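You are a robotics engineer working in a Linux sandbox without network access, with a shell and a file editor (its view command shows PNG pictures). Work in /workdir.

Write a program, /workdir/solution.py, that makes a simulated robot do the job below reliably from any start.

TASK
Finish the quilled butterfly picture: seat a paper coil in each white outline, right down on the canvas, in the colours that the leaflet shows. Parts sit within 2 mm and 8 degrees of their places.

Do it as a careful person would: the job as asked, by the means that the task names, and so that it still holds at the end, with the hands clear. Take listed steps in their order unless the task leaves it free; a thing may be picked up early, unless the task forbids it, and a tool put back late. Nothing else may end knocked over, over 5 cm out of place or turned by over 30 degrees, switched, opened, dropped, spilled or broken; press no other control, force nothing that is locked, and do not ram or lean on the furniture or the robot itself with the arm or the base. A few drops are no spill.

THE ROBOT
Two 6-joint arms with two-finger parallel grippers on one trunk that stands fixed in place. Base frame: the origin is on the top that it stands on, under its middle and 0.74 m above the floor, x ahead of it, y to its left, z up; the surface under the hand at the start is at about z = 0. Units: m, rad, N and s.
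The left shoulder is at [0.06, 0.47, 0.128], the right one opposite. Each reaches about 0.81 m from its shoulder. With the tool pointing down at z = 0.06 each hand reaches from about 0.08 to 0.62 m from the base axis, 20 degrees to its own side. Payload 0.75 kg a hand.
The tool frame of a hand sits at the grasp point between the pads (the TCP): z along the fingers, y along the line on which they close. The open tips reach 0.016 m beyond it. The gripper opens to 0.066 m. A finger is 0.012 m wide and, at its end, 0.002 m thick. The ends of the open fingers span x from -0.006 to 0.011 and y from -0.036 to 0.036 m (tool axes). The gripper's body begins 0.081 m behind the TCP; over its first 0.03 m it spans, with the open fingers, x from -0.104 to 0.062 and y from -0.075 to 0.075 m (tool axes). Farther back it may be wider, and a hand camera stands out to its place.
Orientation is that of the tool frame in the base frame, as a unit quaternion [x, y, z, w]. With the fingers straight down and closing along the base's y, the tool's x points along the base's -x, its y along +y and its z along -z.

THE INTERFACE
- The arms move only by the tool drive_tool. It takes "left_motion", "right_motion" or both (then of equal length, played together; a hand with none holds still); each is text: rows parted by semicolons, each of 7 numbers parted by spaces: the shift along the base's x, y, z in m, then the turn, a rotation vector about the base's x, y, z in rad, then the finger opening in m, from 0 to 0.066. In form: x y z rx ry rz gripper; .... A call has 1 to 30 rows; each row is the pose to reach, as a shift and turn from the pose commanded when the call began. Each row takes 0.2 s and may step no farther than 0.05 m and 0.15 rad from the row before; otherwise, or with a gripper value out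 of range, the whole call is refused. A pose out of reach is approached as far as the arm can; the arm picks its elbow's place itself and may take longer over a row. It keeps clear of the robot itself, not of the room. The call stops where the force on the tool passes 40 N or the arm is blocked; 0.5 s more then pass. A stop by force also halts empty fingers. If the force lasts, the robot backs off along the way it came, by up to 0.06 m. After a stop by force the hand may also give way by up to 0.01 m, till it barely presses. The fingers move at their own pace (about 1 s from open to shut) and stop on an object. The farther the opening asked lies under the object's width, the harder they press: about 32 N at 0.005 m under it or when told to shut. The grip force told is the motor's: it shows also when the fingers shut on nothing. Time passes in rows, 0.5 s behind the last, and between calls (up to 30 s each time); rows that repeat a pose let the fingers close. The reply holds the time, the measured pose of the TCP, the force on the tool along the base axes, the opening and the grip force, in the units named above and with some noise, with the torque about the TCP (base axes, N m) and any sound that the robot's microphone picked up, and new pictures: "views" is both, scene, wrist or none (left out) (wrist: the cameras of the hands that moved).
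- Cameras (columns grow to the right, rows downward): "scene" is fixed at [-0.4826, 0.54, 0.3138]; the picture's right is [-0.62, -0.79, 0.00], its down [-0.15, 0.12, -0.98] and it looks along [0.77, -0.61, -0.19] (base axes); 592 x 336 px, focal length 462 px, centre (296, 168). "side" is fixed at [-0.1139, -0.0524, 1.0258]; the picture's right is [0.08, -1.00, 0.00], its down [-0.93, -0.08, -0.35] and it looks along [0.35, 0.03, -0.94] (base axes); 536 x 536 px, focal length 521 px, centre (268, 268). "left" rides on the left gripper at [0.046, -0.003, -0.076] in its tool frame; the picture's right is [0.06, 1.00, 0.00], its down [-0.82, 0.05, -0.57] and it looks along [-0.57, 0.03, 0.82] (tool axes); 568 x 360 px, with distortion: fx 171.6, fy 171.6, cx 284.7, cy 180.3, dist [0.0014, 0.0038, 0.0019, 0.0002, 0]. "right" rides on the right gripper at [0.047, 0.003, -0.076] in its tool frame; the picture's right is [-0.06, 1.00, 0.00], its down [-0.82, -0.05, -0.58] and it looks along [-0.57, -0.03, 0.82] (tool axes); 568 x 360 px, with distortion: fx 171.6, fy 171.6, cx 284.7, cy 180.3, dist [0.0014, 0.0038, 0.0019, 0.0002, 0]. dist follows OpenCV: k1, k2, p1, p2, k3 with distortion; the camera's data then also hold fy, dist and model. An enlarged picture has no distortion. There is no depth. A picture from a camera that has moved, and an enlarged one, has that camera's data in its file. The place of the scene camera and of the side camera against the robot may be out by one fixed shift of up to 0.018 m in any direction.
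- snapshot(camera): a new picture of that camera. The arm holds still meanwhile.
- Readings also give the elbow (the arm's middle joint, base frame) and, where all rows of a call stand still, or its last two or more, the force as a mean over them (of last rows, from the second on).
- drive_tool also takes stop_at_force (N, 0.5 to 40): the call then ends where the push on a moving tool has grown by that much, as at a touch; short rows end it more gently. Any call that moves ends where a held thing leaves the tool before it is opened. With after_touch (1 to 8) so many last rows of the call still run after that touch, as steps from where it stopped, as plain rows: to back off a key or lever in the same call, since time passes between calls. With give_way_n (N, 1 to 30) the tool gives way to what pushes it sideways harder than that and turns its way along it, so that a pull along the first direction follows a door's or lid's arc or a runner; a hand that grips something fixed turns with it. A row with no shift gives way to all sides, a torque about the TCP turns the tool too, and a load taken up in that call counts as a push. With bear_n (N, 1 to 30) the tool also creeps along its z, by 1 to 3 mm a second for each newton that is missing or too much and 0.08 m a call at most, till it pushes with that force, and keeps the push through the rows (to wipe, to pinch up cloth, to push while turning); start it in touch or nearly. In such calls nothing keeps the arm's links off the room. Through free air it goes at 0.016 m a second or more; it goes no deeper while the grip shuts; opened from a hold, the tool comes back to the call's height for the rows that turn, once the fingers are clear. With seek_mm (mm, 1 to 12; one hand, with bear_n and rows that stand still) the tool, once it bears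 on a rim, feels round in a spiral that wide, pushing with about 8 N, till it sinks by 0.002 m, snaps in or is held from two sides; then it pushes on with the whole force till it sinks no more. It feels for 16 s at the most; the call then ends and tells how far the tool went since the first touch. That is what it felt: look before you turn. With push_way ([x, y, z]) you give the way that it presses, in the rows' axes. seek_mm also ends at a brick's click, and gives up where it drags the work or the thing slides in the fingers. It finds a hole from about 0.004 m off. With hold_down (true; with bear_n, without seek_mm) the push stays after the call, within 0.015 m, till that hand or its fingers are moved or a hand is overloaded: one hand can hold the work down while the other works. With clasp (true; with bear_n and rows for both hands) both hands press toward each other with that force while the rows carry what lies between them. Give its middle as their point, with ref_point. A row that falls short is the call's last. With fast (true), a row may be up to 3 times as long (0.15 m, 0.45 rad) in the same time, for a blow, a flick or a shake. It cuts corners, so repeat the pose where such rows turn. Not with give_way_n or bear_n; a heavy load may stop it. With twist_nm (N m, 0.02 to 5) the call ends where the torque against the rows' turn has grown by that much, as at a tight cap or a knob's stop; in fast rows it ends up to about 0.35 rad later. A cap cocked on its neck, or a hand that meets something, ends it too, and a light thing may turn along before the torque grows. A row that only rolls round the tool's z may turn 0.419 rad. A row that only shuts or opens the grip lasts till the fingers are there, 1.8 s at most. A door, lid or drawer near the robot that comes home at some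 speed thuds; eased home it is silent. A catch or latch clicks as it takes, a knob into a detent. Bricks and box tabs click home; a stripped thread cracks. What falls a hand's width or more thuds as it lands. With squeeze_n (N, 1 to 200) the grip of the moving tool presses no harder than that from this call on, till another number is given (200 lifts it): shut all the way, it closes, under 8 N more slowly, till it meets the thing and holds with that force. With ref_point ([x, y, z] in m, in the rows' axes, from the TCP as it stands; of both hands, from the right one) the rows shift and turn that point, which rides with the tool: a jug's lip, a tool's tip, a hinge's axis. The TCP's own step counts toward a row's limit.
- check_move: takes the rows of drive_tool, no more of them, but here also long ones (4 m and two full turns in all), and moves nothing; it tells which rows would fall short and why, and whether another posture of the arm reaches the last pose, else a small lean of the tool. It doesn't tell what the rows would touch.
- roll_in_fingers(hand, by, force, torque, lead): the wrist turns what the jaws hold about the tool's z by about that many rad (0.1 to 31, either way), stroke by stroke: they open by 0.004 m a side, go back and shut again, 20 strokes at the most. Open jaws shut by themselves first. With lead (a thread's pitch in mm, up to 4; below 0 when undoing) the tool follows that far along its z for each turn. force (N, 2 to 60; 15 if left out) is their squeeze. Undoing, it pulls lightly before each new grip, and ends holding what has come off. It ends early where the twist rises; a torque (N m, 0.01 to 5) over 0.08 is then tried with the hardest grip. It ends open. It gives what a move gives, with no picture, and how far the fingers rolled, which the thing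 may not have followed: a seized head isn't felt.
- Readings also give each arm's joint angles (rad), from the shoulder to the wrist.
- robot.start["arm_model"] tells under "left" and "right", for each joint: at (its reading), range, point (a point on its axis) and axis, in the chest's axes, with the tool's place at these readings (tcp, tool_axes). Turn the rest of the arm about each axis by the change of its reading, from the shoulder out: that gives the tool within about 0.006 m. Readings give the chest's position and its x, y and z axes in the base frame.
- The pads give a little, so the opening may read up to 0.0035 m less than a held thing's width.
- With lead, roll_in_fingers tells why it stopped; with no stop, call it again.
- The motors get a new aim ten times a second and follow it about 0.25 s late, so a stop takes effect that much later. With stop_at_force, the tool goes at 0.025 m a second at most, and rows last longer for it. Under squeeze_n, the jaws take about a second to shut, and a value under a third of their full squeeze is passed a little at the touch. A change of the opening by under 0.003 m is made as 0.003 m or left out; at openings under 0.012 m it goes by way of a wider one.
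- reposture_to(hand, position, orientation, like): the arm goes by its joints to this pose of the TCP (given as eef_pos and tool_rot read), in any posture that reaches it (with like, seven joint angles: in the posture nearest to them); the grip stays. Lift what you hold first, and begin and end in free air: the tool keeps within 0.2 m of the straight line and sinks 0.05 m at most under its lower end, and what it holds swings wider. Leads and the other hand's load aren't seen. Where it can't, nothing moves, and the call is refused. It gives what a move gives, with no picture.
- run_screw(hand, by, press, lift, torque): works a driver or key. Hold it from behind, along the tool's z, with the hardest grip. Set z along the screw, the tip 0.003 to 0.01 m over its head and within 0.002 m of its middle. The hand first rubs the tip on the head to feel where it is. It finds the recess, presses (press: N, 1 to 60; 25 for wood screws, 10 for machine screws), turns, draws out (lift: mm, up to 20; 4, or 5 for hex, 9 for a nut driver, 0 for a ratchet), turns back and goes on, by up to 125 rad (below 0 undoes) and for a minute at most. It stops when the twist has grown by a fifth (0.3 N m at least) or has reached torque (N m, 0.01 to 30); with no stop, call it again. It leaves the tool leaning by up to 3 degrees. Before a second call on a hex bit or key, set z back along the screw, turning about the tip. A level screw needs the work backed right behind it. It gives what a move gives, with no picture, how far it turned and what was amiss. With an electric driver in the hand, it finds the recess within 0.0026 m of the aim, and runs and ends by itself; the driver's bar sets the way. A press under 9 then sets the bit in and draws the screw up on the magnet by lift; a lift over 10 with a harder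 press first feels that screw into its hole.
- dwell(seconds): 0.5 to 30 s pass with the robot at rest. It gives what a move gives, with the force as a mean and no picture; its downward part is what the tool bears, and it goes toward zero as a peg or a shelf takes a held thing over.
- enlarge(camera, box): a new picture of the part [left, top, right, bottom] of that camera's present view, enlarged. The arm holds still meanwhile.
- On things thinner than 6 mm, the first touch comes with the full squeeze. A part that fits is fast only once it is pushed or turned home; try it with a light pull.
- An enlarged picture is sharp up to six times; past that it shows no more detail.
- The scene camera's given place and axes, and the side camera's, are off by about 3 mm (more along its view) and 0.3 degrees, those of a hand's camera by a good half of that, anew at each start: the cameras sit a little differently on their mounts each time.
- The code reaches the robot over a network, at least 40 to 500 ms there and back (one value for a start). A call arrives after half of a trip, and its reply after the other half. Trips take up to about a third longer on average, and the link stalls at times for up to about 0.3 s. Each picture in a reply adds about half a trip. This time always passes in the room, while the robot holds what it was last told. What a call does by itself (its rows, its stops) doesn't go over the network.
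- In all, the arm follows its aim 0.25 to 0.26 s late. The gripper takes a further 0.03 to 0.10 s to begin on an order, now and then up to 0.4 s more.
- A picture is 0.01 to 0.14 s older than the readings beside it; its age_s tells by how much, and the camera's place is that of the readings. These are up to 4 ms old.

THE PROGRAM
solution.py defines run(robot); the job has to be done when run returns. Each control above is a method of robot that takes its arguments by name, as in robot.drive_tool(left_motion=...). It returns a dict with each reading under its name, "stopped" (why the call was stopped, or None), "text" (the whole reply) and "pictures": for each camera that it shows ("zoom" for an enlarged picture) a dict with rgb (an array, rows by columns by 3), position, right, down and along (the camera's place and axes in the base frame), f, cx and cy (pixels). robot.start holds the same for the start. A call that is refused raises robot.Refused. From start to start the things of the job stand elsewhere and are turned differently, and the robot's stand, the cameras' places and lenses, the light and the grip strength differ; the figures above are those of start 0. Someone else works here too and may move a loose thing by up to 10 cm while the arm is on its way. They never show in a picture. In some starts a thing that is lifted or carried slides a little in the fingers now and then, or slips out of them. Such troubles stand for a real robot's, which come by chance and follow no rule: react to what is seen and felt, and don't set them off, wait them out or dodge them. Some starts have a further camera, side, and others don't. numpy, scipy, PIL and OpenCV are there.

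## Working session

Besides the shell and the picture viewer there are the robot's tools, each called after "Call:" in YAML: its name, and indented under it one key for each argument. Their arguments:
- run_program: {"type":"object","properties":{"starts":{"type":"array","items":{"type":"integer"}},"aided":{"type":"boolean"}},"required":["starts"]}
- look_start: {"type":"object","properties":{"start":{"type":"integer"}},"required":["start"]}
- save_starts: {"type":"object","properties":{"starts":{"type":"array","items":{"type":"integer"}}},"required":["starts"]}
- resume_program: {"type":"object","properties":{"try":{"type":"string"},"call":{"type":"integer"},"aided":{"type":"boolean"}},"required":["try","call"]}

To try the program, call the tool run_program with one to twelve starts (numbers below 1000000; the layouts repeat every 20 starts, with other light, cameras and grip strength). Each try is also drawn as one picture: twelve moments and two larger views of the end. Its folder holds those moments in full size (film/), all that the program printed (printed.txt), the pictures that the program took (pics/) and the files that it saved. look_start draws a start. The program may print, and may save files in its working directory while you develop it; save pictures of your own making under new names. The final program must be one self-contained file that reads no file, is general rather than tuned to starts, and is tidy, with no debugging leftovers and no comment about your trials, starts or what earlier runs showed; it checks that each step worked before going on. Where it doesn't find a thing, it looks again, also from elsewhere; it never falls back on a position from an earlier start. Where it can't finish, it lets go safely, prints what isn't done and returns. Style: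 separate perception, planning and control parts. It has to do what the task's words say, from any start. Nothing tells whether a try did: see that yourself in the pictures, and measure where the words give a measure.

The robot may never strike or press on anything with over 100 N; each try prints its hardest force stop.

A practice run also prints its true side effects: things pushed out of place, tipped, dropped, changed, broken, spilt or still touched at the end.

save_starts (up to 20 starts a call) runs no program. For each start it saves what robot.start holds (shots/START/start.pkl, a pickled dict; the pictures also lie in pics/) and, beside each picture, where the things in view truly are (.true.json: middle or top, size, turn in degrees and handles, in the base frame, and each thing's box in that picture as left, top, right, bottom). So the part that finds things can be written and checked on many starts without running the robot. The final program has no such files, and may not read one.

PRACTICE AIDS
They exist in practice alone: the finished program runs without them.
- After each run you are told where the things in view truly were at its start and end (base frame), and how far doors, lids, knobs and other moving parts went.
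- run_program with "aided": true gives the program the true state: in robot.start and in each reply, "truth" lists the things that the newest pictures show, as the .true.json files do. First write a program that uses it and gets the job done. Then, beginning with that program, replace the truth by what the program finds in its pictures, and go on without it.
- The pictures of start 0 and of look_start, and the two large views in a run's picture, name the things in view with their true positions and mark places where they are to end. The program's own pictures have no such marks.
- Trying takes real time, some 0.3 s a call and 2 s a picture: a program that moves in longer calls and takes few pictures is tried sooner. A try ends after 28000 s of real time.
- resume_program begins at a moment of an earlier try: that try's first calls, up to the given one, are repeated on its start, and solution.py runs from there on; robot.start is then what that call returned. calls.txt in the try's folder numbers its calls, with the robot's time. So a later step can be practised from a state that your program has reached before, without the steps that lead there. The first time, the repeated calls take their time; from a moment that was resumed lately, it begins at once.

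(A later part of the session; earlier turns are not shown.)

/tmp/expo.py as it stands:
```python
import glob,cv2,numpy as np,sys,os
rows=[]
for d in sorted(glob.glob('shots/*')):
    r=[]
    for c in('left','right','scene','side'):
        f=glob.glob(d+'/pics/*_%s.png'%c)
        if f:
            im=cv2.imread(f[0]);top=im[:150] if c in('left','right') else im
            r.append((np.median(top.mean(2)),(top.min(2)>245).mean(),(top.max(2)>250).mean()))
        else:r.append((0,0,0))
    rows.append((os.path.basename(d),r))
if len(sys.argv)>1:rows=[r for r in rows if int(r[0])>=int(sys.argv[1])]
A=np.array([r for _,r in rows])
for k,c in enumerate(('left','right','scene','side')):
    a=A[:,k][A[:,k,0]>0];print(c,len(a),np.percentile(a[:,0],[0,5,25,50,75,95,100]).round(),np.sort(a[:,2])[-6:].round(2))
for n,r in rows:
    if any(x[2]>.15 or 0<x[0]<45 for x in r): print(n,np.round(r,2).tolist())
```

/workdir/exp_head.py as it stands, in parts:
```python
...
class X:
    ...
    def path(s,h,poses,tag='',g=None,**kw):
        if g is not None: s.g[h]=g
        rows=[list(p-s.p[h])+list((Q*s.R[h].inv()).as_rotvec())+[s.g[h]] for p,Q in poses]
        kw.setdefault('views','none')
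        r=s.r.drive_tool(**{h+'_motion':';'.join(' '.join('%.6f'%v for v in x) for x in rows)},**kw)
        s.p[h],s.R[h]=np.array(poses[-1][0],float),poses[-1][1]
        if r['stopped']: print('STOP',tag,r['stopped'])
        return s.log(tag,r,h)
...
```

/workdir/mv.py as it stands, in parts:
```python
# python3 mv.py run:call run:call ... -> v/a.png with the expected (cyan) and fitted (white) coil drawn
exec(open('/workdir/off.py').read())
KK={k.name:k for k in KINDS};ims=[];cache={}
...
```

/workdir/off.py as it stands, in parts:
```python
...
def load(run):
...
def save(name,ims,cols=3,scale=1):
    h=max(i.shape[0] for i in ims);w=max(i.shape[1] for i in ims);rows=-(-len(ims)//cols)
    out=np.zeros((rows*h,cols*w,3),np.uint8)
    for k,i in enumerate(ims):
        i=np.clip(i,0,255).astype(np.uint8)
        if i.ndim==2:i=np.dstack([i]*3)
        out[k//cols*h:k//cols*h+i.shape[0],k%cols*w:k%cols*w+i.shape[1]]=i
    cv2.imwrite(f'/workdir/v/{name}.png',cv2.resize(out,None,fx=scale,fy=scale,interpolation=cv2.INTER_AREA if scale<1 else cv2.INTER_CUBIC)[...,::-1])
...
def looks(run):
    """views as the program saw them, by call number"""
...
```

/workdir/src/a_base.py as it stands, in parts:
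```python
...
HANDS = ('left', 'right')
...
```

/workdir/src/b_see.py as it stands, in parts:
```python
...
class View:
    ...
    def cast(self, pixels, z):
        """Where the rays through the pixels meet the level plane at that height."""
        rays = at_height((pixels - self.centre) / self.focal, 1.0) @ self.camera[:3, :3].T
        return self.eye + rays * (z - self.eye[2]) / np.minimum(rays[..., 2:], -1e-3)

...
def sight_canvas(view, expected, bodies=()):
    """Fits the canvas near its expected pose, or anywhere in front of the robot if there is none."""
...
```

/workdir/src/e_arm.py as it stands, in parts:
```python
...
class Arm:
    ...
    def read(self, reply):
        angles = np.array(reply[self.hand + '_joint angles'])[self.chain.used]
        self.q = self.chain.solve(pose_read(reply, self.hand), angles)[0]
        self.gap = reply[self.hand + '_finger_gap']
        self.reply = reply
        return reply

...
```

Call:
save_starts:
  starts: [2260,2261,2262,2263,2264,2265,2266,2267,2268,2269,2270,2271,2272,2273,2274,2275,2276,2277,2278,2279]

```text
shots/2260: start.pkl, pics/000_scene.true.json, pics/000_right.true.json, pics/000_left.true.json, pics/000_side.true.json
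shots/2261: start.pkl, pics/000_scene.true.json, pics/000_right.true.json, pics/000_left.true.json, pics/000_side.true.json
shots/2262: start.pkl, pics/000_scene.true.json, pics/000_right.true.json, pics/000_left.true.json, pics/000_side.true.json
shots/2263: start.pkl, pics/000_scene.true.json, pics/000_right.true.json, pics/000_left.true.json, pics/000_side.true.json
shots/2264: start.pkl, pics/000_scene.true.json, pics/000_right.true.json, pics/000_left.true.json, pics/000_side.true.json
shots/2265: start.pkl, pics/000_scene.true.json, pics/000_right.true.json, pics/000_left.true.json, pics/000_side.true.json
shots/2266: start.pkl, pics/000_scene.true.json, pics/000_right.true.json, pics/000_left.true.json, pics/000_side.true.json
shots/2267: start.pkl, pics/000_scene.true.json, pics/000_right.true.json, pics/000_left.true.json, pics/000_side.true.json
shots/2268: start.pkl, pics/000_scene.true.json, pics/000_right.true.json, pics/000_left.true.json, pics/000_side.true.json
shots/2269: start.pkl, pics/000_scene.true.json, pics/000_right.true.json, pics/000_left.true.json, pics/000_side.true.json
shots/2270: start.pkl, pics/000_scene.true.json, pics/000_right.true.json, pics/000_left.true.json, pics/000_side.true.json
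shots/2271: start.pkl, pics/000_scene.true.json, pics/000_right.true.json, pics/000_left.true.json, pics/000_side.true.json
shots/2272: start.pkl, pics/000_scene.true.json, pics/000_right.true.json, pics/000_left.true.json, pics/000_side.true.json
shots/2273: start.pkl, pics/000_scene.true.json, pics/000_right.true.json, pics/000_left.true.json, pics/000_side.true.json
shots/2274: start.pkl, pics/000_scene.true.json, pics/000_right.true.json, pics/000_left.true.json, pics/000_side.true.json
shots/2275: start.pkl, pics/000_scene.true.json, pics/000_right.true.json, pics/000_left.true.json, pics/000_side.true.json
shots/2276: start.pkl, pics/000_scene.true.json, pics/000_right.true.json, pics/000_left.true.json, pics/000_side.true.json
shots/2277: start.pkl, pics/000_scene.true.json, pics/000_right.true.json, pics/000_left.true.json, pics/000_side.true.json
shots/2278: start.pkl, pics/000_scene.true.json, pics/000_right.true.json, pics/000_left.true.json, pics/000_side.true.json
shots/2279: start.pkl, pics/000_scene.true.json, pics/000_right.true.json, pics/000_left.true.json, pics/000_side.true.json
```

```bash
cd /workdir; python3 /tmp/expo.py 60; cat > /tmp/a.py <<'E'
exec(open('/workdir/off.py').read())
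rows=[]
for d in glob.glob('shots/*'):
    for c in HANDS:
        im=cv2.imread(d+'/pics/000_%s.png'%c)[...,::-1];rows.append((np.median(im[:150].mean(2)),d,c,im))
rows.sort(key=lambda r:r[0])
ims=[]
for m,d,c,im in rows[:8]+rows[-12:]:
    im=im.copy();cv2.putText(im,'%s %s %d'%(d[6:],c,m),(5,30),0,1,(255,0,0),2);ims.append(im)
save('a',ims,4,.6)
E
python3 /tmp/a.py
```

```text
left 100 [ 95. 101. 110. 124. 134. 152. 194.] [0.06 0.07 0.1  0.17 0.45 0.51]
right 100 [ 80. 101. 110. 119. 131. 154. 180.] [0.11 0.12 0.13 0.17 0.19 0.36]
scene 100 [ 92. 102. 122. 133. 146. 166. 174.] [0.12 0.16 0.16 0.17 0.26 0.29]
side 100 [ 49. 100. 112. 122. 135. 157. 170.] [0.12 0.13 0.15 0.21 0.21 0.34]
2274 [[132.0, 0.0, 0.06], [112.67, 0.0, 0.0], [161.0, 0.02, 0.16], [128.33, 0.0, 0.09]]
610018 [[131.0, 0.0, 0.0], [125.33, 0.0, 0.0], [153.67, 0.01, 0.05], [170.33, 0.06, 0.34]]
610019 [[193.67, 0.03, 0.51], [119.0, 0.0, 0.0], [174.0, 0.04, 0.29], [162.0, 0.05, 0.21]]
620026 [[127.33, 0.0, 0.0], [153.67, 0.0, 0.36], [115.0, 0.0, 0.0], [113.33, 0.0, 0.0]]
620031 [[194.0, 0.01, 0.45], [137.0, 0.0, 0.0], [142.0, 0.01, 0.01], [144.33, 0.0, 0.01]]
620038 [[154.0, 0.0, 0.17], [145.67, 0.0, 0.0], [140.33, 0.01, 0.05], [135.33, 0.01, 0.02]]
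64 [[134.67, 0.0, 0.0], [137.67, 0.0, 0.11], [167.33, 0.03, 0.26], [163.0, 0.04, 0.1]]
65 [[147.33, 0.0, 0.0], [180.0, 0.0, 0.17], [161.33, 0.02, 0.08], [139.0, 0.01, 0.06]]
70 [[141.0, 0.0, 0.0], [112.33, 0.0, 0.0], [146.33, 0.04, 0.1], [161.67, 0.04, 0.21]]
71 [[100.33, 0.0, 0.0], [146.0, 0.0, 0.0], [153.0, 0.01, 0.16], [112.67, 0.01, 0.06]]
731145 [[133.67, 0.0, 0.0], [164.0, 0.0, 0.02], [165.67, 0.02, 0.17], [132.33, 0.02, 0.15]]
79 [[126.0, 0.0, 0.0], [161.67, 0.0, 0.19], [153.33, 0.01, 0.06], [133.33, 0.01, 0.13]]
```

View /workdir/v/a.png

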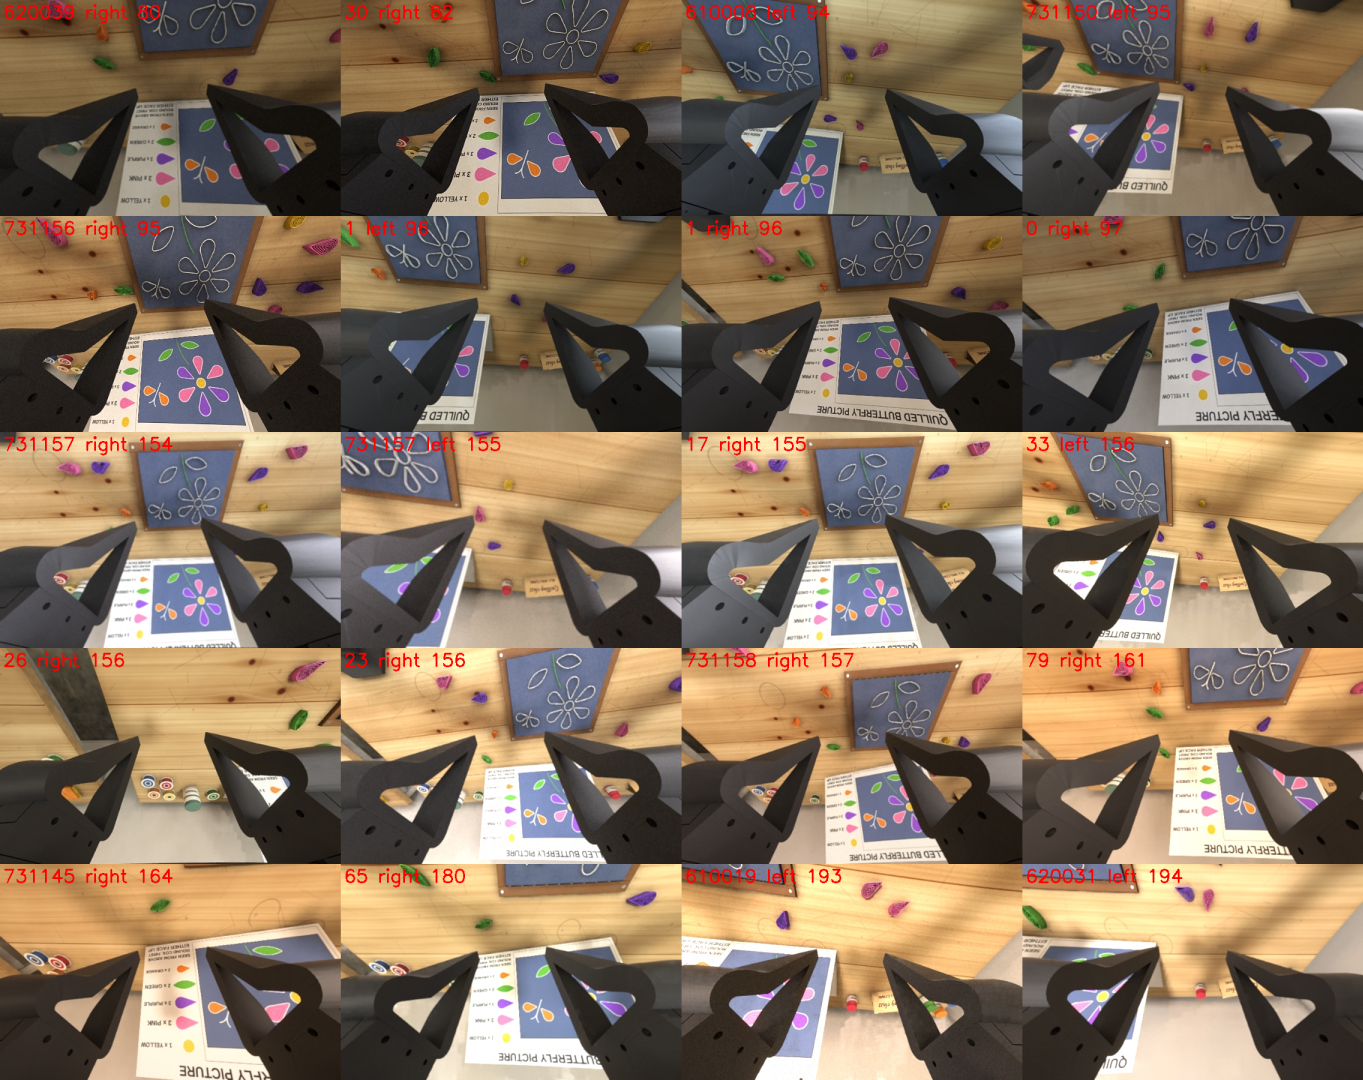

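Call:
run_program:
  starts: [610019,620031,65,620026,79,620039]

```text
start 610019: the program ran to its end; ended at 466 s after 329 calls; force stops 0; side effects: none; picture: runs/045_start610019/film.png
truly, at the start (base frame, m): round coil middle [0.182, 0.151, 0.008], turned 103.0 degrees; petal coil middle [0.342, 0.345, 0.008], turned -54.0 degrees; petal coil middle [0.154, 0.25, 0.008], turned -95.0 degrees; petal coil middle [0.049, -0.148, 0.008], turned -37.0 degrees; petal coil middle [0.316, 0.275, 0.008], turned -60.0 degrees; petal coil middle [0.251, -0.316, 0.008], turned 108.0 degrees; petal coil middle [0.4, 0.069, 0.008], turned -23.0 degrees; leaf coil middle [0.352, -0.262, 0.008], turned 60.0 degrees; leaf coil middle [0.497, -0.264, 0.008], turned 33.0 degrees; wing coil middle [0.289, -0.238, 0.008], turned -23.0 degrees; wing coil middle [0.07, -0.3, 0.008], turned 103.0 degrees; outlined canvas middle [0.23, -0.03, 0.011], turned -90.0 degrees; dye tub middle [0.66, 0.27, 0.027], turned -105.0 degrees; leaflet middle [0.567, -0.004, 0.133], turned -89.0 degrees; quilling class sign middle [0.63, 0.42, 0.036], turned -74.0 degrees; dye tub middle [0.625, 0.55, 0.027], turned -100.0 degrees
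truly, at the end (base frame, m): round coil middle [0.252, 0.013, 0.025], turned 13.0 degrees; petal coil middle [0.274, -0.024, 0.025], turned -60.0 degrees; petal coil middle [0.274, 0.049, 0.025], turned 60.0 degrees; petal coil middle [0.231, -0.023, 0.025], turned -119.0 degrees; petal coil middle [0.21, 0.012, 0.025], turned -180.0 degrees; petal coil middle [0.231, 0.049, 0.025], turned 120.0 degrees; petal coil middle [0.294, 0.013, 0.025], turned 0.0 degrees; leaf coil middle [0.178, -0.076, 0.025], turned -55.0 degrees; leaf coil middle [0.155, -0.005, 0.025], turned 80.0 degrees; wing coil middle [0.283, -0.086, 0.025], turned 40.0 degrees; wing coil middle [0.267, -0.122, 0.025], turned -90.0 degrees; ribbon reel middle [0.575, -0.59, 0.011], turned -90.0 degrees; varnish tub middle [0.63, -0.49, 0.04], turned -90.0 degrees; quilling class sign middle [0.63, 0.42, 0.036], turned -74.0 degrees; dye tub middle [0.585, 0.605, 0.027], turned -60.0 degrees; dye tub middle [0.625, 0.55, 0.027], turned -100.0 degrees
# | 47 r0 -1.4 | 67 p1 0.4 | 86 p5 -0.3 | 106 p3 -0.5 | 128 l9 -0.5 | 150 w7 -0.2 | 169 p4 5.2 0.1 | 196 p2 0.3 | 217 p6 -0.0 | 239 l> | 257 l10 c c 0.1 | 277 w> | 295 w8 -0.1 c | 314 c c || 329 calls

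start 620031: the program ran to its end; ended at 611 s after 333 calls; force stops 0; side effects: none; picture: runs/045_start620031/film.png
truly, at the start (base frame, m): round coil middle [0.088, 0.223, 0.008], turned 60.0 degrees; petal coil middle [0.312, 0.272, 0.008], turned 178.0 degrees; petal coil middle [0.231, 0.281, 0.008], turned -147.0 degrees; petal coil middle [-0.018, -0.164, 0.008], turned 13.0 degrees; petal coil middle [0.028, 0.195, 0.008], turned -92.0 degrees; petal coil middle [0.125, -0.292, 0.008], turned -19.0 degrees; petal coil middle [0.296, 0.215, 0.008], turned 70.0 degrees; leaf coil middle [0.357, -0.158, 0.008], turned 173.0 degrees; leaf coil middle [0.293, -0.25, 0.008], turned 155.0 degrees; wing coil middle [0.178, -0.211, 0.008], turned 4.0 degrees; wing coil middle [0.227, -0.439, 0.008], turned 123.0 degrees; leaflet middle [0.506, -0.089, 0.133], turned -93.0 degrees; outlined canvas middle [0.18, -0.03, 0.011], turned -90.0 degrees; dye tub middle [0.61, 0.27, 0.027], turned -105.0 degrees; quilling class sign middle [0.58, 0.42, 0.036], turned -74.0 degrees; ribbon reel middle [0.6, -0.39, 0.011], turned -90.0 degrees
truly, at the end (base frame, m): round coil middle [0.202, 0.013, 0.025], turned -31.0 degrees; petal coil middle [0.18, 0.049, 0.025], turned 120.0 degrees; petal coil middle [0.224, 0.048, 0.025], turned 60.0 degrees; petal coil middle [0.181, -0.025, 0.025], turned -120.0 degrees; petal coil middle [0.16, 0.012, 0.025], turned -180.0 degrees; petal coil middle [0.223, -0.025, 0.025], turned -60.0 degrees; petal coil middle [0.243, 0.012, 0.025], turned 0.0 degrees; leaf coil middle [0.128, -0.076, 0.025], turned -55.0 degrees; leaf coil middle [0.104, -0.004, 0.025], turned 80.0 degrees; wing coil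 middle [0.216, -0.123, 0.025], turned -90.0 degrees; wing coil middle [0.232, -0.086, 0.025], turned 40.0 degrees; varnish tub middle [0.58, -0.49, 0.04], turned -90.0 degrees; ribbon reel middle [0.525, -0.59, 0.011], turned -90.0 degrees; quilling class sign middle [0.58, 0.42, 0.036], turned -74.0 degrees; ribbon reel middle [0.6, -0.39, 0.011], turned -90.0 degrees; dye tub middle [0.575, 0.55, 0.027], turned -100.0 degrees
# | 47 r0 -1.0 | 67 p4 -0.3 | 86 p2 LOST s x | 94 p2 -0.6 | 113 w8 -0.2 | 136 p1 0.1 | 155 p3 -0.4 | 177 l9 -0.0 | 201 w7 0.0 | 222 p> | 241 p5 0.3 | 260 l10 -0.7 c | 280 p> | 298 p6 -0.2 | 317 || 333 calls

start 65: the program ran to its end; ended at 469 s after 352 calls; force stops 0; side effects: none; picture: runs/045_start65/film.png
truly, at the start (base frame, m): round coil middle [0.236, 0.127, 0.008], turned 171.0 degrees; petal coil middle [0.332, 0.318, 0.008], turned 31.0 degrees; petal coil middle [0.14, 0.307, 0.008], turned -27.0 degrees; petal coil middle [0.038, -0.211, 0.008], turned -137.0 degrees; petal coil middle [0.009, 0.123, 0.008], turned -85.0 degrees; petal coil middle [0.11, -0.345, 0.008], turned -129.0 degrees; petal coil middle [0.314, 0.15, 0.008], turned 93.0 degrees; leaf coil middle [0.36, -0.219, 0.008], turned -73.0 degrees; leaf coil middle [0.258, -0.349, 0.008], turned 49.0 degrees; wing coil middle [0.149, -0.201, 0.008], turned 148.0 degrees; wing coil middle [0.177, -0.404, 0.008], turned 60.0 degrees; leaflet middle [0.528, -0.051, 0.133], turned -81.0 degrees; outlined canvas middle [0.18, -0.03, 0.011], turned -90.0 degrees; dye tub middle [0.61, 0.27, 0.027], turned -105.0 degrees; ribbon reel middle [0.6, -0.39, 0.011], turned -90.0 degrees; quilling class sign middle [0.58, 0.42, 0.036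], turned -74.0 degrees
truly, at the end (base frame, m): round coil middle [0.201, 0.012, 0.025], turned 82.0 degrees; petal coil middle [0.223, -0.025, 0.025], turned -60.0 degrees; petal coil middle [0.223, 0.048, 0.025], turned 60.0 degrees; petal coil middle [0.18, -0.024, 0.025], turned -120.0 degrees; petal coil middle [0.181, 0.049, 0.025], turned 120.0 degrees; petal coil middle [0.159, 0.012, 0.025], turned -180.0 degrees; petal coil middle [0.244, 0.012, 0.025], turned 0.0 degrees; leaf coil middle [0.128, -0.076, 0.025], turned 125.0 degrees; leaf coil middle [0.105, -0.004, 0.025], turned 80.0 degrees; wing coil middle [0.233, -0.086, 0.025], turned 40.0 degrees; wing coil middle [0.216, -0.122, 0.025], turned -90.0 degrees; quilling class sign middle [0.58, 0.42, 0.036], turned -74.0 degrees; varnish tub middle [0.58, -0.49, 0.04], turned -90.0 degrees; ribbon reel middle [0.525, -0.59, 0.011], turned -90.0 degrees; dye tub middle [0.535, 0.605, 0.027], turned -60.0 degrees; ribbon reel middle [0.6, -0.39, 0.011], turned -90.0 degrees
# | 49 r0 -1.1 | 69 p1 -0.4 | 88 p2 0.1 | 107 p3 -0.1 | 126 w7 -0.2 | 148 l9 -1.1 | 168 p> | 187 p4 0.2 | 207 l10 -0.0 | 227 w> | 245 w8 0.1 | 265 p> | 282 p5 0.2 | 301 p> | 319 p6 -0.2 | 339 || 352 calls

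start 620026: the program ran to its end; ended at 84 s after 52 calls; force stops 0; side effects: none; picture: runs/045_start620026/film.png
truly, at the start (base frame, m): round coil middle [0.191, 0.278, 0.008], turned -173.0 degrees; petal coil middle [0.485, 0.422, 0.008], turned 67.0 degrees; petal coil middle [0.346, 0.4, 0.008], turned -44.0 degrees; petal coil middle [0.182, -0.127, 0.008], turned 154.0 degrees; petal coil middle [0.114, 0.256, 0.008], turned 78.0 degrees; petal coil middle [0.331, -0.192, 0.008], turned -58.0 degrees; petal coil middle [0.518, 0.309, 0.008], turned -28.0 degrees; leaf coil middle [0.517, -0.008, 0.008], turned -72.0 degrees; leaf coil middle [0.432, -0.137, 0.008], turned -171.0 degrees; wing coil middle [0.299, -0.101, 0.008], turned -162.0 degrees; wing coil middle [0.171, -0.276, 0.008], turned 9.0 degrees; ribbon reel middle [0.66, -0.56, 0.011], turned -90.0 degrees; ribbon reel middle [0.675, -0.49, 0.011], turned -90.0 degrees; outlined canvas middle [0.33, 0.07, 0.011], turned -90.0 degrees; varnish tub middle [0.73, -0.39, 0.04], turned -90.0 degrees; ribbon reel middle [0.735, -0.545, 0.011], turned -90.0 degrees
truly, at the end (base frame, m): round coil middle [0.191, 0.278, 0.008], turned -173.0 degrees; petal coil middle [0.485, 0.422, 0.008], turned 67.0 degrees; petal coil middle [0.346, 0.4, 0.008], turned -44.0 degrees; petal coil middle [0.182, -0.127, 0.008], turned 154.0 degrees; petal coil middle [0.114, 0.256, 0.008], turned 78.0 degrees; petal coil middle [0.331, -0.192, 0.008], turned -58.0 degrees; petal coil middle [0.518, 0.309, 0.008], turned -28.0 degrees; leaf coil middle [0.517, -0.008, 0.008], turned -72.0 degrees; leaf coil middle [0.432, -0.137, 0.008], turned -171.0 degrees; wing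 coil middle [0.299, -0.101, 0.008], turned -162.0 degrees; wing coil middle [0.171, -0.276, 0.008], turned 9.0 degrees; outlined canvas middle [0.33, 0.07, 0.011], turned -90.0 degrees; ribbon reel middle [0.675, -0.49, 0.011], turned -90.0 degrees
Not done: the right arm could not be calibrated (Unfinished).
# Traceback (most recent call last):
#   File "solution.py", line 2186, in run
#     job.run()
#     ~~~~~~~^^
#   File "solution.py", line 2161, in run
#     self.bench.prepare()
#     ~~~~~~~~~~~~~~~~~~^^
#   File "solution.py", line 1752, in prepare
#     self.calibrate(hand)
#     ~~~~~~~~~~~~~~^^^^^^
#   File "solution.py", line 1738, in calibrate
#     raise Unfinished('the %s arm could not be calibrated' % hand)
# <run_path>.Unfinished: the right arm could not be calibrated
# 
Not done: a round outline has no coil.
Not done: a petal outline has no coil.
Not done: a petal outline has no coil.
Not done: a petal outline has no coil.
Not done: a petal outline has no coil.
Not done: a petal outline has no coil.
Not done: a petal outline has no coil.
Not done: a wing outline has no coil.
Not done: a wing outline has no coil.
Not done: a leaf outline has no coil.
Not done: a leaf outline has no coil.
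#  || 52 calls

start 79: the program ran to its end; ended at 473 s after 337 calls; force stops 0; side effects: none; picture: runs/045_start79/film.png
truly, at the start (base frame, m): round coil middle [0.182, 0.151, 0.008], turned 102.0 degrees; petal coil middle [0.343, 0.345, 0.008], turned -54.0 degrees; petal coil middle [0.154, 0.25, 0.008], turned -95.0 degrees; petal coil middle [0.049, -0.148, 0.008], turned -37.0 degrees; petal coil middle [0.316, 0.275, 0.008], turned -60.0 degrees; petal coil middle [0.251, -0.316, 0.008], turned 108.0 degrees; petal coil middle [0.4, 0.069, 0.008], turned -23.0 degrees; leaf coil middle [0.352, -0.262, 0.008], turned 60.0 degrees; leaf coil middle [0.497, -0.264, 0.008], turned 33.0 degrees; wing coil middle [0.289, -0.239, 0.008], turned -23.0 degrees; wing coil middle [0.07, -0.3, 0.008], turned 103.0 degrees; outlined canvas middle [0.23, -0.03, 0.011], turned -90.0 degrees; leaflet middle [0.567, -0.005, 0.133], turned -89.0 degrees
truly, at the end (base frame, m): round coil middle [0.252, 0.012, 0.025], turned 13.0 degrees; petal coil middle [0.273, -0.025, 0.025], turned -60.0 degrees; petal coil middle [0.272, 0.048, 0.025], turned 60.0 degrees; petal coil middle [0.23, -0.025, 0.025], turned -120.0 degrees; petal coil middle [0.21, 0.011, 0.025], turned -180.0 degrees; petal coil middle [0.231, 0.047, 0.025], turned 120.0 degrees; petal coil middle [0.294, 0.011, 0.025], turned 0.0 degrees; leaf coil middle [0.178, -0.077, 0.025], turned -55.0 degrees; leaf coil middle [0.155, -0.005, 0.025], turned 80.0 degrees; wing coil middle [0.283, -0.087, 0.025], turned 40.0 degrees; wing coil middle [0.266, -0.123, 0.025], turned -90.0 degrees; ribbon reel middle [0.575, -0.59, 0.011], turned -90.0 degrees; varnish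 tub middle [0.63, -0.49, 0.04], turned -90.0 degrees; quilling class sign middle [0.63, 0.42, 0.036], turned -74.0 degrees; dye tub middle [0.585, 0.605, 0.027], turned -60.0 degrees; dye tub middle [0.625, 0.55, 0.027], turned -100.0 degrees
# | 47 r0 -3.2 | 67 p1 3.0 0.0 | 94 p5 -0.1 | 114 p3 -1.0 | 136 l9 -0.6 | 158 w7 0.3 | 177 p4 3.8 0.6 | 204 p2 0.1 | 225 p6 -0.4 | 247 l> | 265 l10 c c -0.8 | 285 w> | 303 w8 -0.2 c | 322 c c c || 337 calls

start 620039: the program ran to its end; ended at 481 s after 331 calls; force stops 0; side effects: none; picture: runs/045_start620039/film.png
truly, at the start (base frame, m): round coil middle [0.182, 0.151, 0.008], turned 102.0 degrees; petal coil middle [0.343, 0.345, 0.008], turned -54.0 degrees; petal coil middle [0.154, 0.25, 0.008], turned -95.0 degrees; petal coil middle [0.049, -0.148, 0.008], turned -37.0 degrees; petal coil middle [0.316, 0.275, 0.008], turned -60.0 degrees; petal coil middle [0.251, -0.316, 0.008], turned 108.0 degrees; petal coil middle [0.4, 0.069, 0.008], turned -23.0 degrees; leaf coil middle [0.352, -0.262, 0.008], turned 60.0 degrees; leaf coil middle [0.497, -0.264, 0.008], turned 33.0 degrees; wing coil middle [0.289, -0.239, 0.008], turned -23.0 degrees; wing coil middle [0.07, -0.3, 0.008], turned 103.0 degrees; outlined canvas middle [0.23, -0.03, 0.011], turned -90.0 degrees; leaflet middle [0.567, -0.005, 0.133], turned -89.0 degrees; dye tub middle [0.66, 0.27, 0.027], turned -105.0 degrees; quilling class sign middle [0.63, 0.42, 0.036], turned -74.0 degrees
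truly, at the end (base frame, m): round coil middle [0.252, 0.011, 0.025], turned 13.0 degrees; petal coil middle [0.273, -0.025, 0.025], turned -60.0 degrees; petal coil middle [0.273, 0.047, 0.025], turned 60.0 degrees; petal coil middle [0.231, -0.025, 0.025], turned -119.0 degrees; petal coil middle [0.21, 0.011, 0.025], turned -180.0 degrees; petal coil middle [0.231, 0.048, 0.025], turned 120.0 degrees; petal coil middle [0.294, 0.011, 0.025], turned 0.0 degrees; leaf coil middle [0.178, -0.077, 0.025], turned -55.0 degrees; leaf coil middle [0.155, -0.006, 0.025], turned 80.0 degrees; wing coil middle [0.283, -0.087, 0.025], turned 40.0 degrees; wing coil middle [0.266, -0.123, 0.025], turned -90.0 degrees; ribbon reel middle [0.575, -0.59, 0.011], turned -90.0 degrees; varnish tub middle [0.63, -0.49, 0.04], turned -90.0 degrees; quilling class sign middle [0.63, 0.42, 0.036], turned -74.0 degrees; dye tub middle [0.585, 0.605, 0.027], turned -60.0 degrees; dye tub middle [0.625, 0.55, 0.027], turned -100.0 degrees
# | 49 r0 -1.2 | 69 p1 -0.3 | 88 p5 0.4 | 108 p3 -0.4 | 130 l9 -0.3 | 152 w7 -0.3 | 171 p4 2.7 0.1 | 198 p2 0.5 | 219 p6 -0.2 | 241 l> | 259 l10 c c -0.0 c | 279 w> | 297 w8 -0.2 c | 316 c || 331 calls
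```

```bash
cd /workdir; cat > /tmp/a.py <<'E'
exec(open('/workdir/off.py').read())
L,cal,V=looks('045_start620026')
print(cal.gains,cal.values.round(3))
ns=sorted(V)
ims=[]
for n in ns[:28]:
    v=V[n]
    fit=sight_canvas(v,v.canvas) if n>8 else None
    print(n,v.hand,fit and (fit.visible,round(fit.share,2)))
    im=v.rgb.clip(0,255).astype(np.uint8).copy();cv2.putText(im,'%d %s'%(n,V[n].hand),(5,30),0,1,(255,0,0),2);ims.append(im)
save('a',ims,4,.6)
E
python3 /tmp/a.py
```

```text
{'left': array([0.955, 0.988, 1.057]), 'right': array([1., 1., 1.])} [ 0.    -0.004 -0.002  0.116  0.01  -0.003 -0.001  0.001  0.     0.     0.002  0.    -0.    -0.     0.    -0.    -0.    -0.     0.    -0.     0.     0.     0.    -0.     0.313  0.054 -1.608 -0.   ]
4 left None
6 left None
8 left None
10 left (542, 1.0)
12 left (406, 1.0)
14 left (536, 0.99)
16 left (478, 0.99)
18 left (440, 1.0)
20 left (220, 0.99)
22 left (528, 0.99)
24 left (73, 0.96)
26 left (136, 0.93)
29 right None
31 right None
33 right None
35 right None
37 right None
39 right None
41 right None
43 right None
45 right None
47 right None
49 right None
51 right None
```

View /workdir/v/a.png

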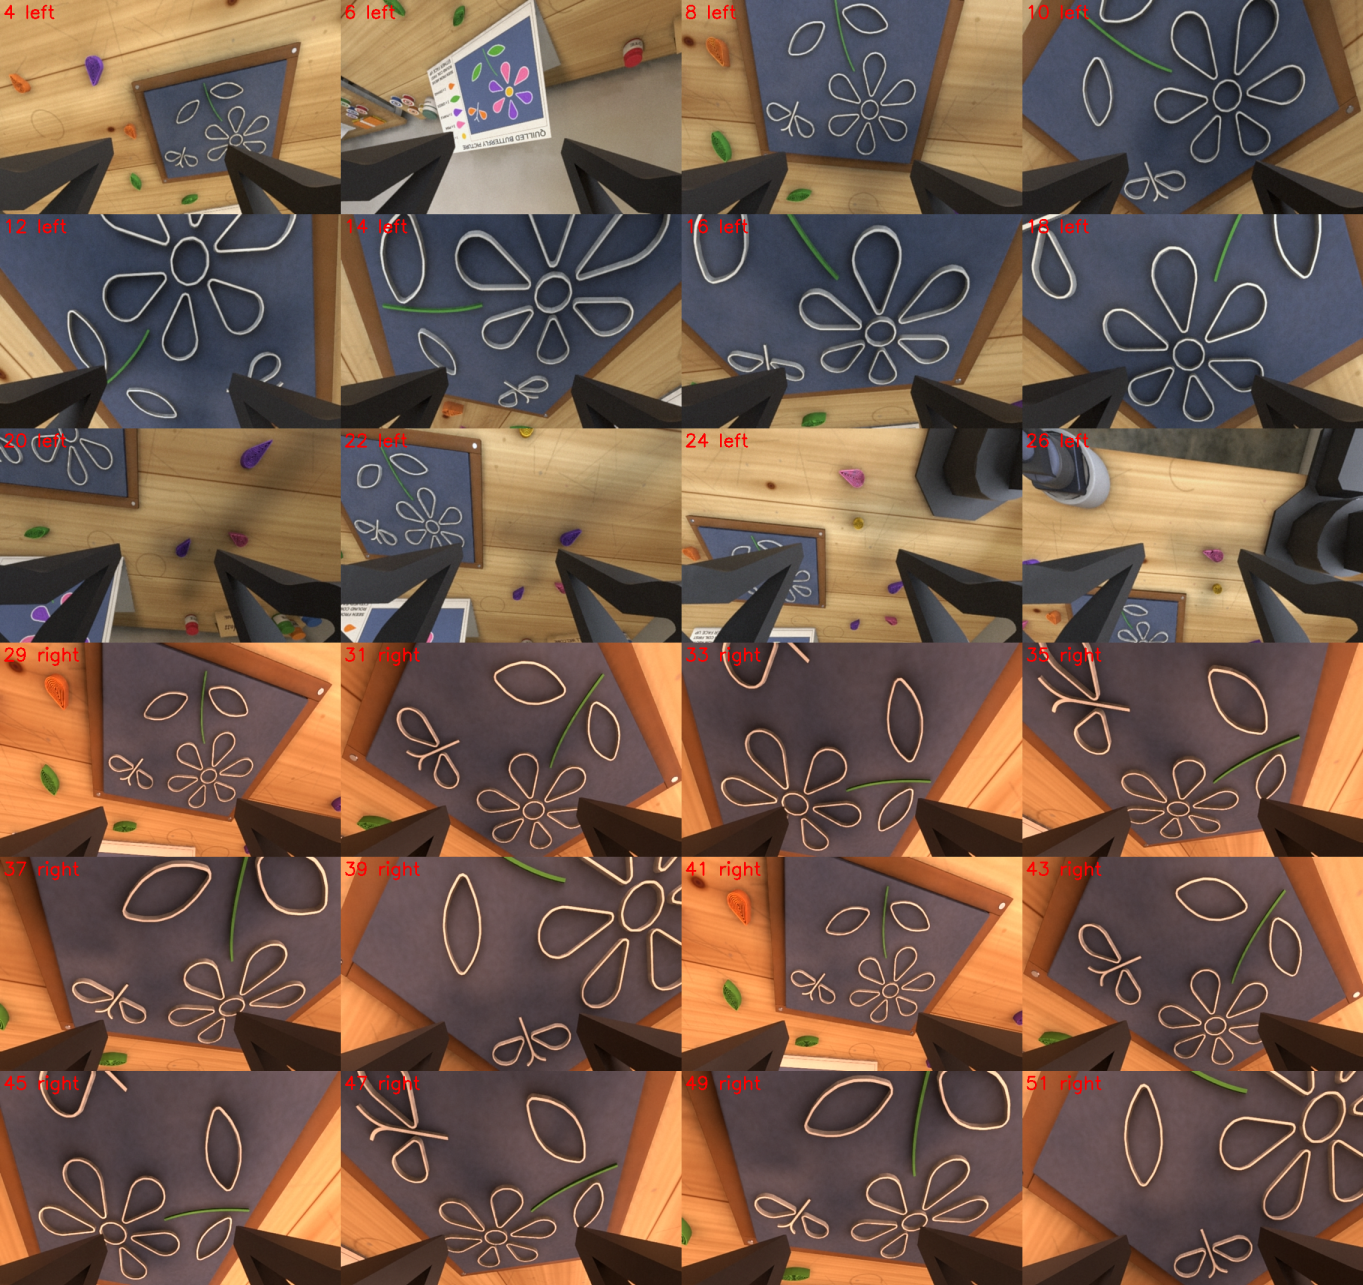

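```bash
cd /workdir; cat > /tmp/cast.py <<'E'
exec(open('/workdir/off.py').read())
rows=[]
ds=[(os.path.basename(d),d) for d in glob.glob('shots/*')]+[(d.split('start')[-1],d) for d in glob.glob('runs/*')]
for s,d in dict(ds).items():
    for c in ('left','right','scene','side'):
        f=d+'/pics/000_%s.png'%c
        if not os.path.exists(f): continue
        im=cv2.imread(f)[...,::-1];px=(im[:150] if c in HANDS else im).reshape(-1,3).astype(float)
        ch=px/(px.sum(1,keepdims=True)+1)
        # wood = warmest big cluster
        w=px[(ch[:,0]-ch[:,2])>np.percentile(ch[:,0]-ch[:,2],60)]
        m=np.median(w,0);g=cv2.cvtColor(np.ascontiguousarray(im),cv2.COLOR_RGB2GRAY).astype(np.float32)
        noise=np.median(np.abs(g-cv2.medianBlur(g,3))[:150]+0)+np.mean(np.clip(np.abs(g-cv2.GaussianBlur(g,(0,0),1)),0,4)[:150])
        sharp=np.percentile(np.abs(cv2.Laplacian(cv2.GaussianBlur(g,(0,0),.7),cv2.CV_32F)),99.5)/np.percentile(g,90)
        rows.append((s,c,np.log(m[0]/m[1]),np.log(m[2]/m[1]),m[1],noise,sharp,im))
pickle.dump(rows,open('/tmp/cast.pkl','wb'))
print(len(set(r[0] for r in rows)))
for c in ('left','right','scene','side'):
    R=[r for r in rows if r[1]==c];A=np.array([r[2:7] for r in R]);med=np.median(A,0);mad=1.48*np.median(np.abs(A-med),0)
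    print(c,len(R),med,mad)
    for r,a in zip(R,A):
        z=(a-med)/mad
        if np.abs(z).max()>3.2: print('   ',r[0],int(r[0])%20,a,z.round(1))
E
python3 /tmp/cast.py
```

```text
194
left 194 [  0.264  -0.461 121.5     2.445   0.283] [ 0.039  0.048 18.5    0.53   0.084]
    731147 7 [  0.113  -0.374 109.      2.749   0.241] [-3.9  1.8 -0.7  0.6 -0.5]
    500006 6 [  0.004  -0.032 254.      0.811   0.169] [-6.7  9.   7.2 -3.1 -1.4]
    40 0 [  0.133  -0.376 134.      2.771   0.289] [-3.4  1.8  0.7  0.6  0.1]
right 194 [  0.277  -0.466 121.      1.465   0.285] [ 0.041  0.044 16.28   0.487  0.093]
    620026 6 [  0.557  -0.635 134.      1.132   0.188] [ 6.9 -3.9  0.8 -0.7 -1.1]
    19017 17 [  0.409  -0.574 103.      2.703   0.19 ] [ 3.2 -2.5 -1.1  2.5 -1. ]
scene 194 [  0.227  -0.385 138.      2.495   0.38 ] [ 0.036  0.048 17.76   0.462  0.089]
    731154 14 [  0.31   -0.547 121.      2.42    0.477] [ 2.3 -3.4 -1.  -0.2  1.1]
    620029 9 [  0.184  -0.285 109.      0.845   0.39 ] [-1.2  2.1 -1.6 -3.6  0.1]
    63 3 [  0.109  -0.271 156.      1.002   0.271] [-3.3  2.4  1.  -3.2 -1.2]
    610010 10 [  0.129  -0.202 131.      1.091   0.402] [-2.7  3.8 -0.4 -3.   0.2]
    731153 13 [  0.194  -0.274 117.      0.975   0.451] [-0.9  2.3 -1.2 -3.3  0.8]
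    620037 17 [  0.075  -0.217 128.      2.498   0.427] [-4.2  3.5 -0.6  0.   0.5]
    0 0 [  0.185  -0.218 133.      2.528   0.482] [-1.2  3.5 -0.3  0.1  1.1]
    800011 11 [  0.237  -0.412 157.      4.346   0.473] [ 0.3 -0.6  1.1  4.   1. ]
    3011 11 [  0.202  -0.397 125.      1.005   0.381] [-0.7 -0.3 -0.7 -3.2  0. ]
    5001 1 [  0.092  -0.223 125.      2.438   0.508] [-3.7  3.4 -0.7 -0.1  1.4]
side 194 [  0.233  -0.424 144.      2.734   0.422] [ 0.031  0.043 16.28   0.334  0.108]
    731154 14 [  0.18   -0.413 142.      1.24    0.547] [-1.7  0.3 -0.1 -4.5  1.2]
    64 4 [  0.241  -0.426 176.      1.402   0.283] [ 0.3 -0.   2.  -4.  -1.3]
    39 19 [  0.076  -0.329 164.      2.75    0.324] [-5.1  2.2  1.2  0.  -0.9]
    33 13 [  0.159  -0.414 168.      1.509   0.319] [-2.4  0.2  1.5 -3.7 -1. ]
    731143 3 [  0.236  -0.476 124.      1.25    0.536] [ 0.1 -1.2 -1.2 -4.4  1.1]
    62 2 [  0.231  -0.405 150.      1.171   0.523] [-0.1  0.4  0.4 -4.7  0.9]
    620025 5 [  0.21   -0.386 150.      1.306   0.371] [-0.8  0.9  0.4 -4.3 -0.5]
    620036 16 [  0.234  -0.402 133.      1.639   0.464] [ 0.   0.5 -0.7 -3.3  0.4]
    620020 0 [  0.215  -0.394 129.      1.3     0.366] [-0.6  0.7 -0.9 -4.3 -0.5]
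    610009 9 [ 0.267 -0.464 62.     1.403  0.442] [ 1.1 -0.9 -5.  -4.   0.2]
    71 11 [  0.226  -0.416 150.      1.498   0.333] [-0.2  0.2  0.4 -3.7 -0.8]
    60 0 [  0.284  -0.448 155.      1.436   0.414] [ 1.7 -0.6  0.7 -3.9 -0.1]
    731152 12 [  0.216  -0.394 178.      1.354   0.455] [-0.5  0.7  2.1 -4.1  0.3]
    72 12 [  0.291  -0.462 154.      1.279   0.308] [ 1.9 -0.9  0.6 -4.4 -1.1]
    731149 9 [  0.182  -0.393 160.      1.466   0.448] [-1.7  0.7  1.  -3.8  0.2]
    620034 14 [  0.217  -0.431 140.      1.55    0.394] [-0.5 -0.2 -0.2 -3.5 -0.3]
    731142 2 [  0.215  -0.327 129.      1.479   0.388] [-0.6  2.3 -0.9 -3.8 -0.3]
    15 15 [  0.221  -0.36  182.      1.431   0.381] [-0.4  1.5  2.3 -3.9 -0.4]
    4 4 [  0.222  -0.405 153.      1.284   0.376] [-0.4  0.4  0.6 -4.3 -0.4]
    610013 13 [  0.268  -0.486 143.      1.563   0.379] [ 1.2 -1.4 -0.1 -3.5 -0.4]
    610005 5 [  0.24   -0.472 133.      1.605   0.36 ] [ 0.2 -1.1 -0.7 -3.4 -0.6]
    54 14 [  0.247  -0.429 175.      1.217   0.418] [ 0.5 -0.1  1.9 -4.5 -0. ]
    300003 3 [  0.261  -0.432 134.      1.011   0.549] [ 0.9 -0.2 -0.6 -5.2  1.2]
    45 5 [  0.249  -0.444 170.      1.665   0.287] [ 0.5 -0.5  1.6 -3.2 -1.3]
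    43 3 [  0.224  -0.397 171.      1.215   0.28 ] [-0.3  0.6  1.7 -4.6 -1.3]
    58 18 [  0.281  -0.423 148.      1.37    0.453] [ 1.6  0.   0.2 -4.1  0.3]
    100000 0 [  0.215  -0.393 154.      0.959   0.376] [-0.6  0.7  0.6 -5.3 -0.4]
    59 19 [  0.274  -0.402 127.      0.714   0.358] [ 1.3  0.5 -1.  -6.1 -0.6]
    400005 5 [  0.222  -0.405 141.      1.429   0.402] [-0.4  0.4 -0.2 -3.9 -0.2]
    900012 12 [  0.21   -0.376 150.      1.177   0.317] [-0.8  1.1  0.4 -4.7 -1. ]
```

Call:
save_starts:
  starts: [86,106,126,146,166,186,206,226,246,266,10286,20306,30326,40346,150366,260386,370406,480426,590446,990466]

```text
shots/86: start.pkl, pics/000_scene.true.json, pics/000_right.true.json, pics/000_left.true.json, pics/000_side.true.json
shots/106: start.pkl, pics/000_scene.true.json, pics/000_right.true.json, pics/000_left.true.json, pics/000_side.true.json
shots/126: start.pkl, pics/000_scene.true.json, pics/000_right.true.json, pics/000_left.true.json, pics/000_side.true.json
shots/146: start.pkl, pics/000_scene.true.json, pics/000_right.true.json, pics/000_left.true.json, pics/000_side.true.json
shots/166: start.pkl, pics/000_scene.true.json, pics/000_right.true.json, pics/000_left.true.json, pics/000_side.true.json
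shots/186: start.pkl, pics/000_scene.true.json, pics/000_right.true.json, pics/000_left.true.json, pics/000_side.true.json
shots/206: start.pkl, pics/000_scene.true.json, pics/000_right.true.json, pics/000_left.true.json, pics/000_side.true.json
shots/226: start.pkl, pics/000_scene.true.json, pics/000_right.true.json, pics/000_left.true.json, pics/000_side.true.json
shots/246: start.pkl, pics/000_scene.true.json, pics/000_right.true.json, pics/000_left.true.json, pics/000_side.true.json
shots/266: start.pkl, pics/000_scene.true.json, pics/000_right.true.json, pics/000_left.true.json, pics/000_side.true.json
shots/10286: start.pkl, pics/000_scene.true.json, pics/000_right.true.json, pics/000_left.true.json, pics/000_side.true.json
shots/20306: start.pkl, pics/000_scene.true.json, pics/000_right.true.json, pics/000_left.true.json, pics/000_side.true.json
shots/30326: start.pkl, pics/000_scene.true.json, pics/000_right.true.json, pics/000_left.true.json, pics/000_side.true.json
shots/40346: start.pkl, pics/000_scene.true.json, pics/000_right.true.json, pics/000_left.true.json, pics/000_side.true.json
shots/150366: start.pkl, pics/000_scene.true.json, pics/000_right.true.json, pics/000_left.true.json, pics/000_side.true.json
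shots/260386: start.pkl, pics/000_scene.true.json, pics/000_right.true.json, pics/000_left.true.json, pics/000_side.true.json
shots/370406: start.pkl, pics/000_scene.true.json, pics/000_right.true.json, pics/000_left.true.json, pics/000_side.true.json
shots/480426: start.pkl, pics/000_scene.true.json, pics/000_right.true.json, pics/000_left.true.json, pics/000_side.true.json
shots/590446: start.pkl, pics/000_scene.true.json, pics/000_right.true.json, pics/000_left.true.json, pics/000_side.true.json
shots/990466: start.pkl, pics/000_scene.true.json, pics/000_right.true.json, pics/000_left.true.json, pics/000_side.true.json
```

```bash
cd /workdir; python3 /tmp/cast.py | sed -n '1,/^scene/p'; cat > /tmp/a.py <<'E'
exec(open('/workdir/off.py').read())
rows=pickle.load(open('/tmp/cast.pkl','rb'))
ims=[]
for r in sorted([r for r in rows if int(r[0])%20==6 and r[1] in HANDS],key=lambda r:(int(r[0]),r[1])):
    im=r[-1].copy();cv2.putText(im,'%s %s'%r[:2],(5,50),0,2,(255,0,0),4);ims.append(im)
save('a',ims,8,.3)
E
python3 /tmp/a.py
```

```text
214
left 214 [  0.264  -0.463 123.      2.451   0.28 ] [ 0.04   0.048 17.76   0.511  0.085]
    731147 7 [  0.113  -0.374 109.      2.749   0.241] [-3.8  1.8 -0.8  0.6 -0.5]
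    500006 6 [  0.004  -0.032 254.      0.811   0.169] [-6.5  8.9  7.4 -3.2 -1.3]
    40 0 [  0.133  -0.376 134.      2.771   0.289] [-3.3  1.8  0.6  0.6  0.1]
right 214 [  0.276  -0.465 123.      1.507   0.281] [ 0.04   0.044 17.76   0.6    0.09 ]
    620026 6 [  0.557  -0.635 134.      1.132   0.188] [ 7.1 -3.8  0.6 -0.6 -1. ]
    21 1 [  0.278  -0.459 125.      2.566   0.571] [0.  0.1 0.1 1.8 3.2]
    19017 17 [  0.409  -0.574 103.      2.703   0.19 ] [ 3.3 -2.5 -1.1  2.  -1. ]
scene 214 [  0.226  -0.384 139.      2.473   0.38 ] [ 0.035  0.049 17.76   0.489  0.087]
```

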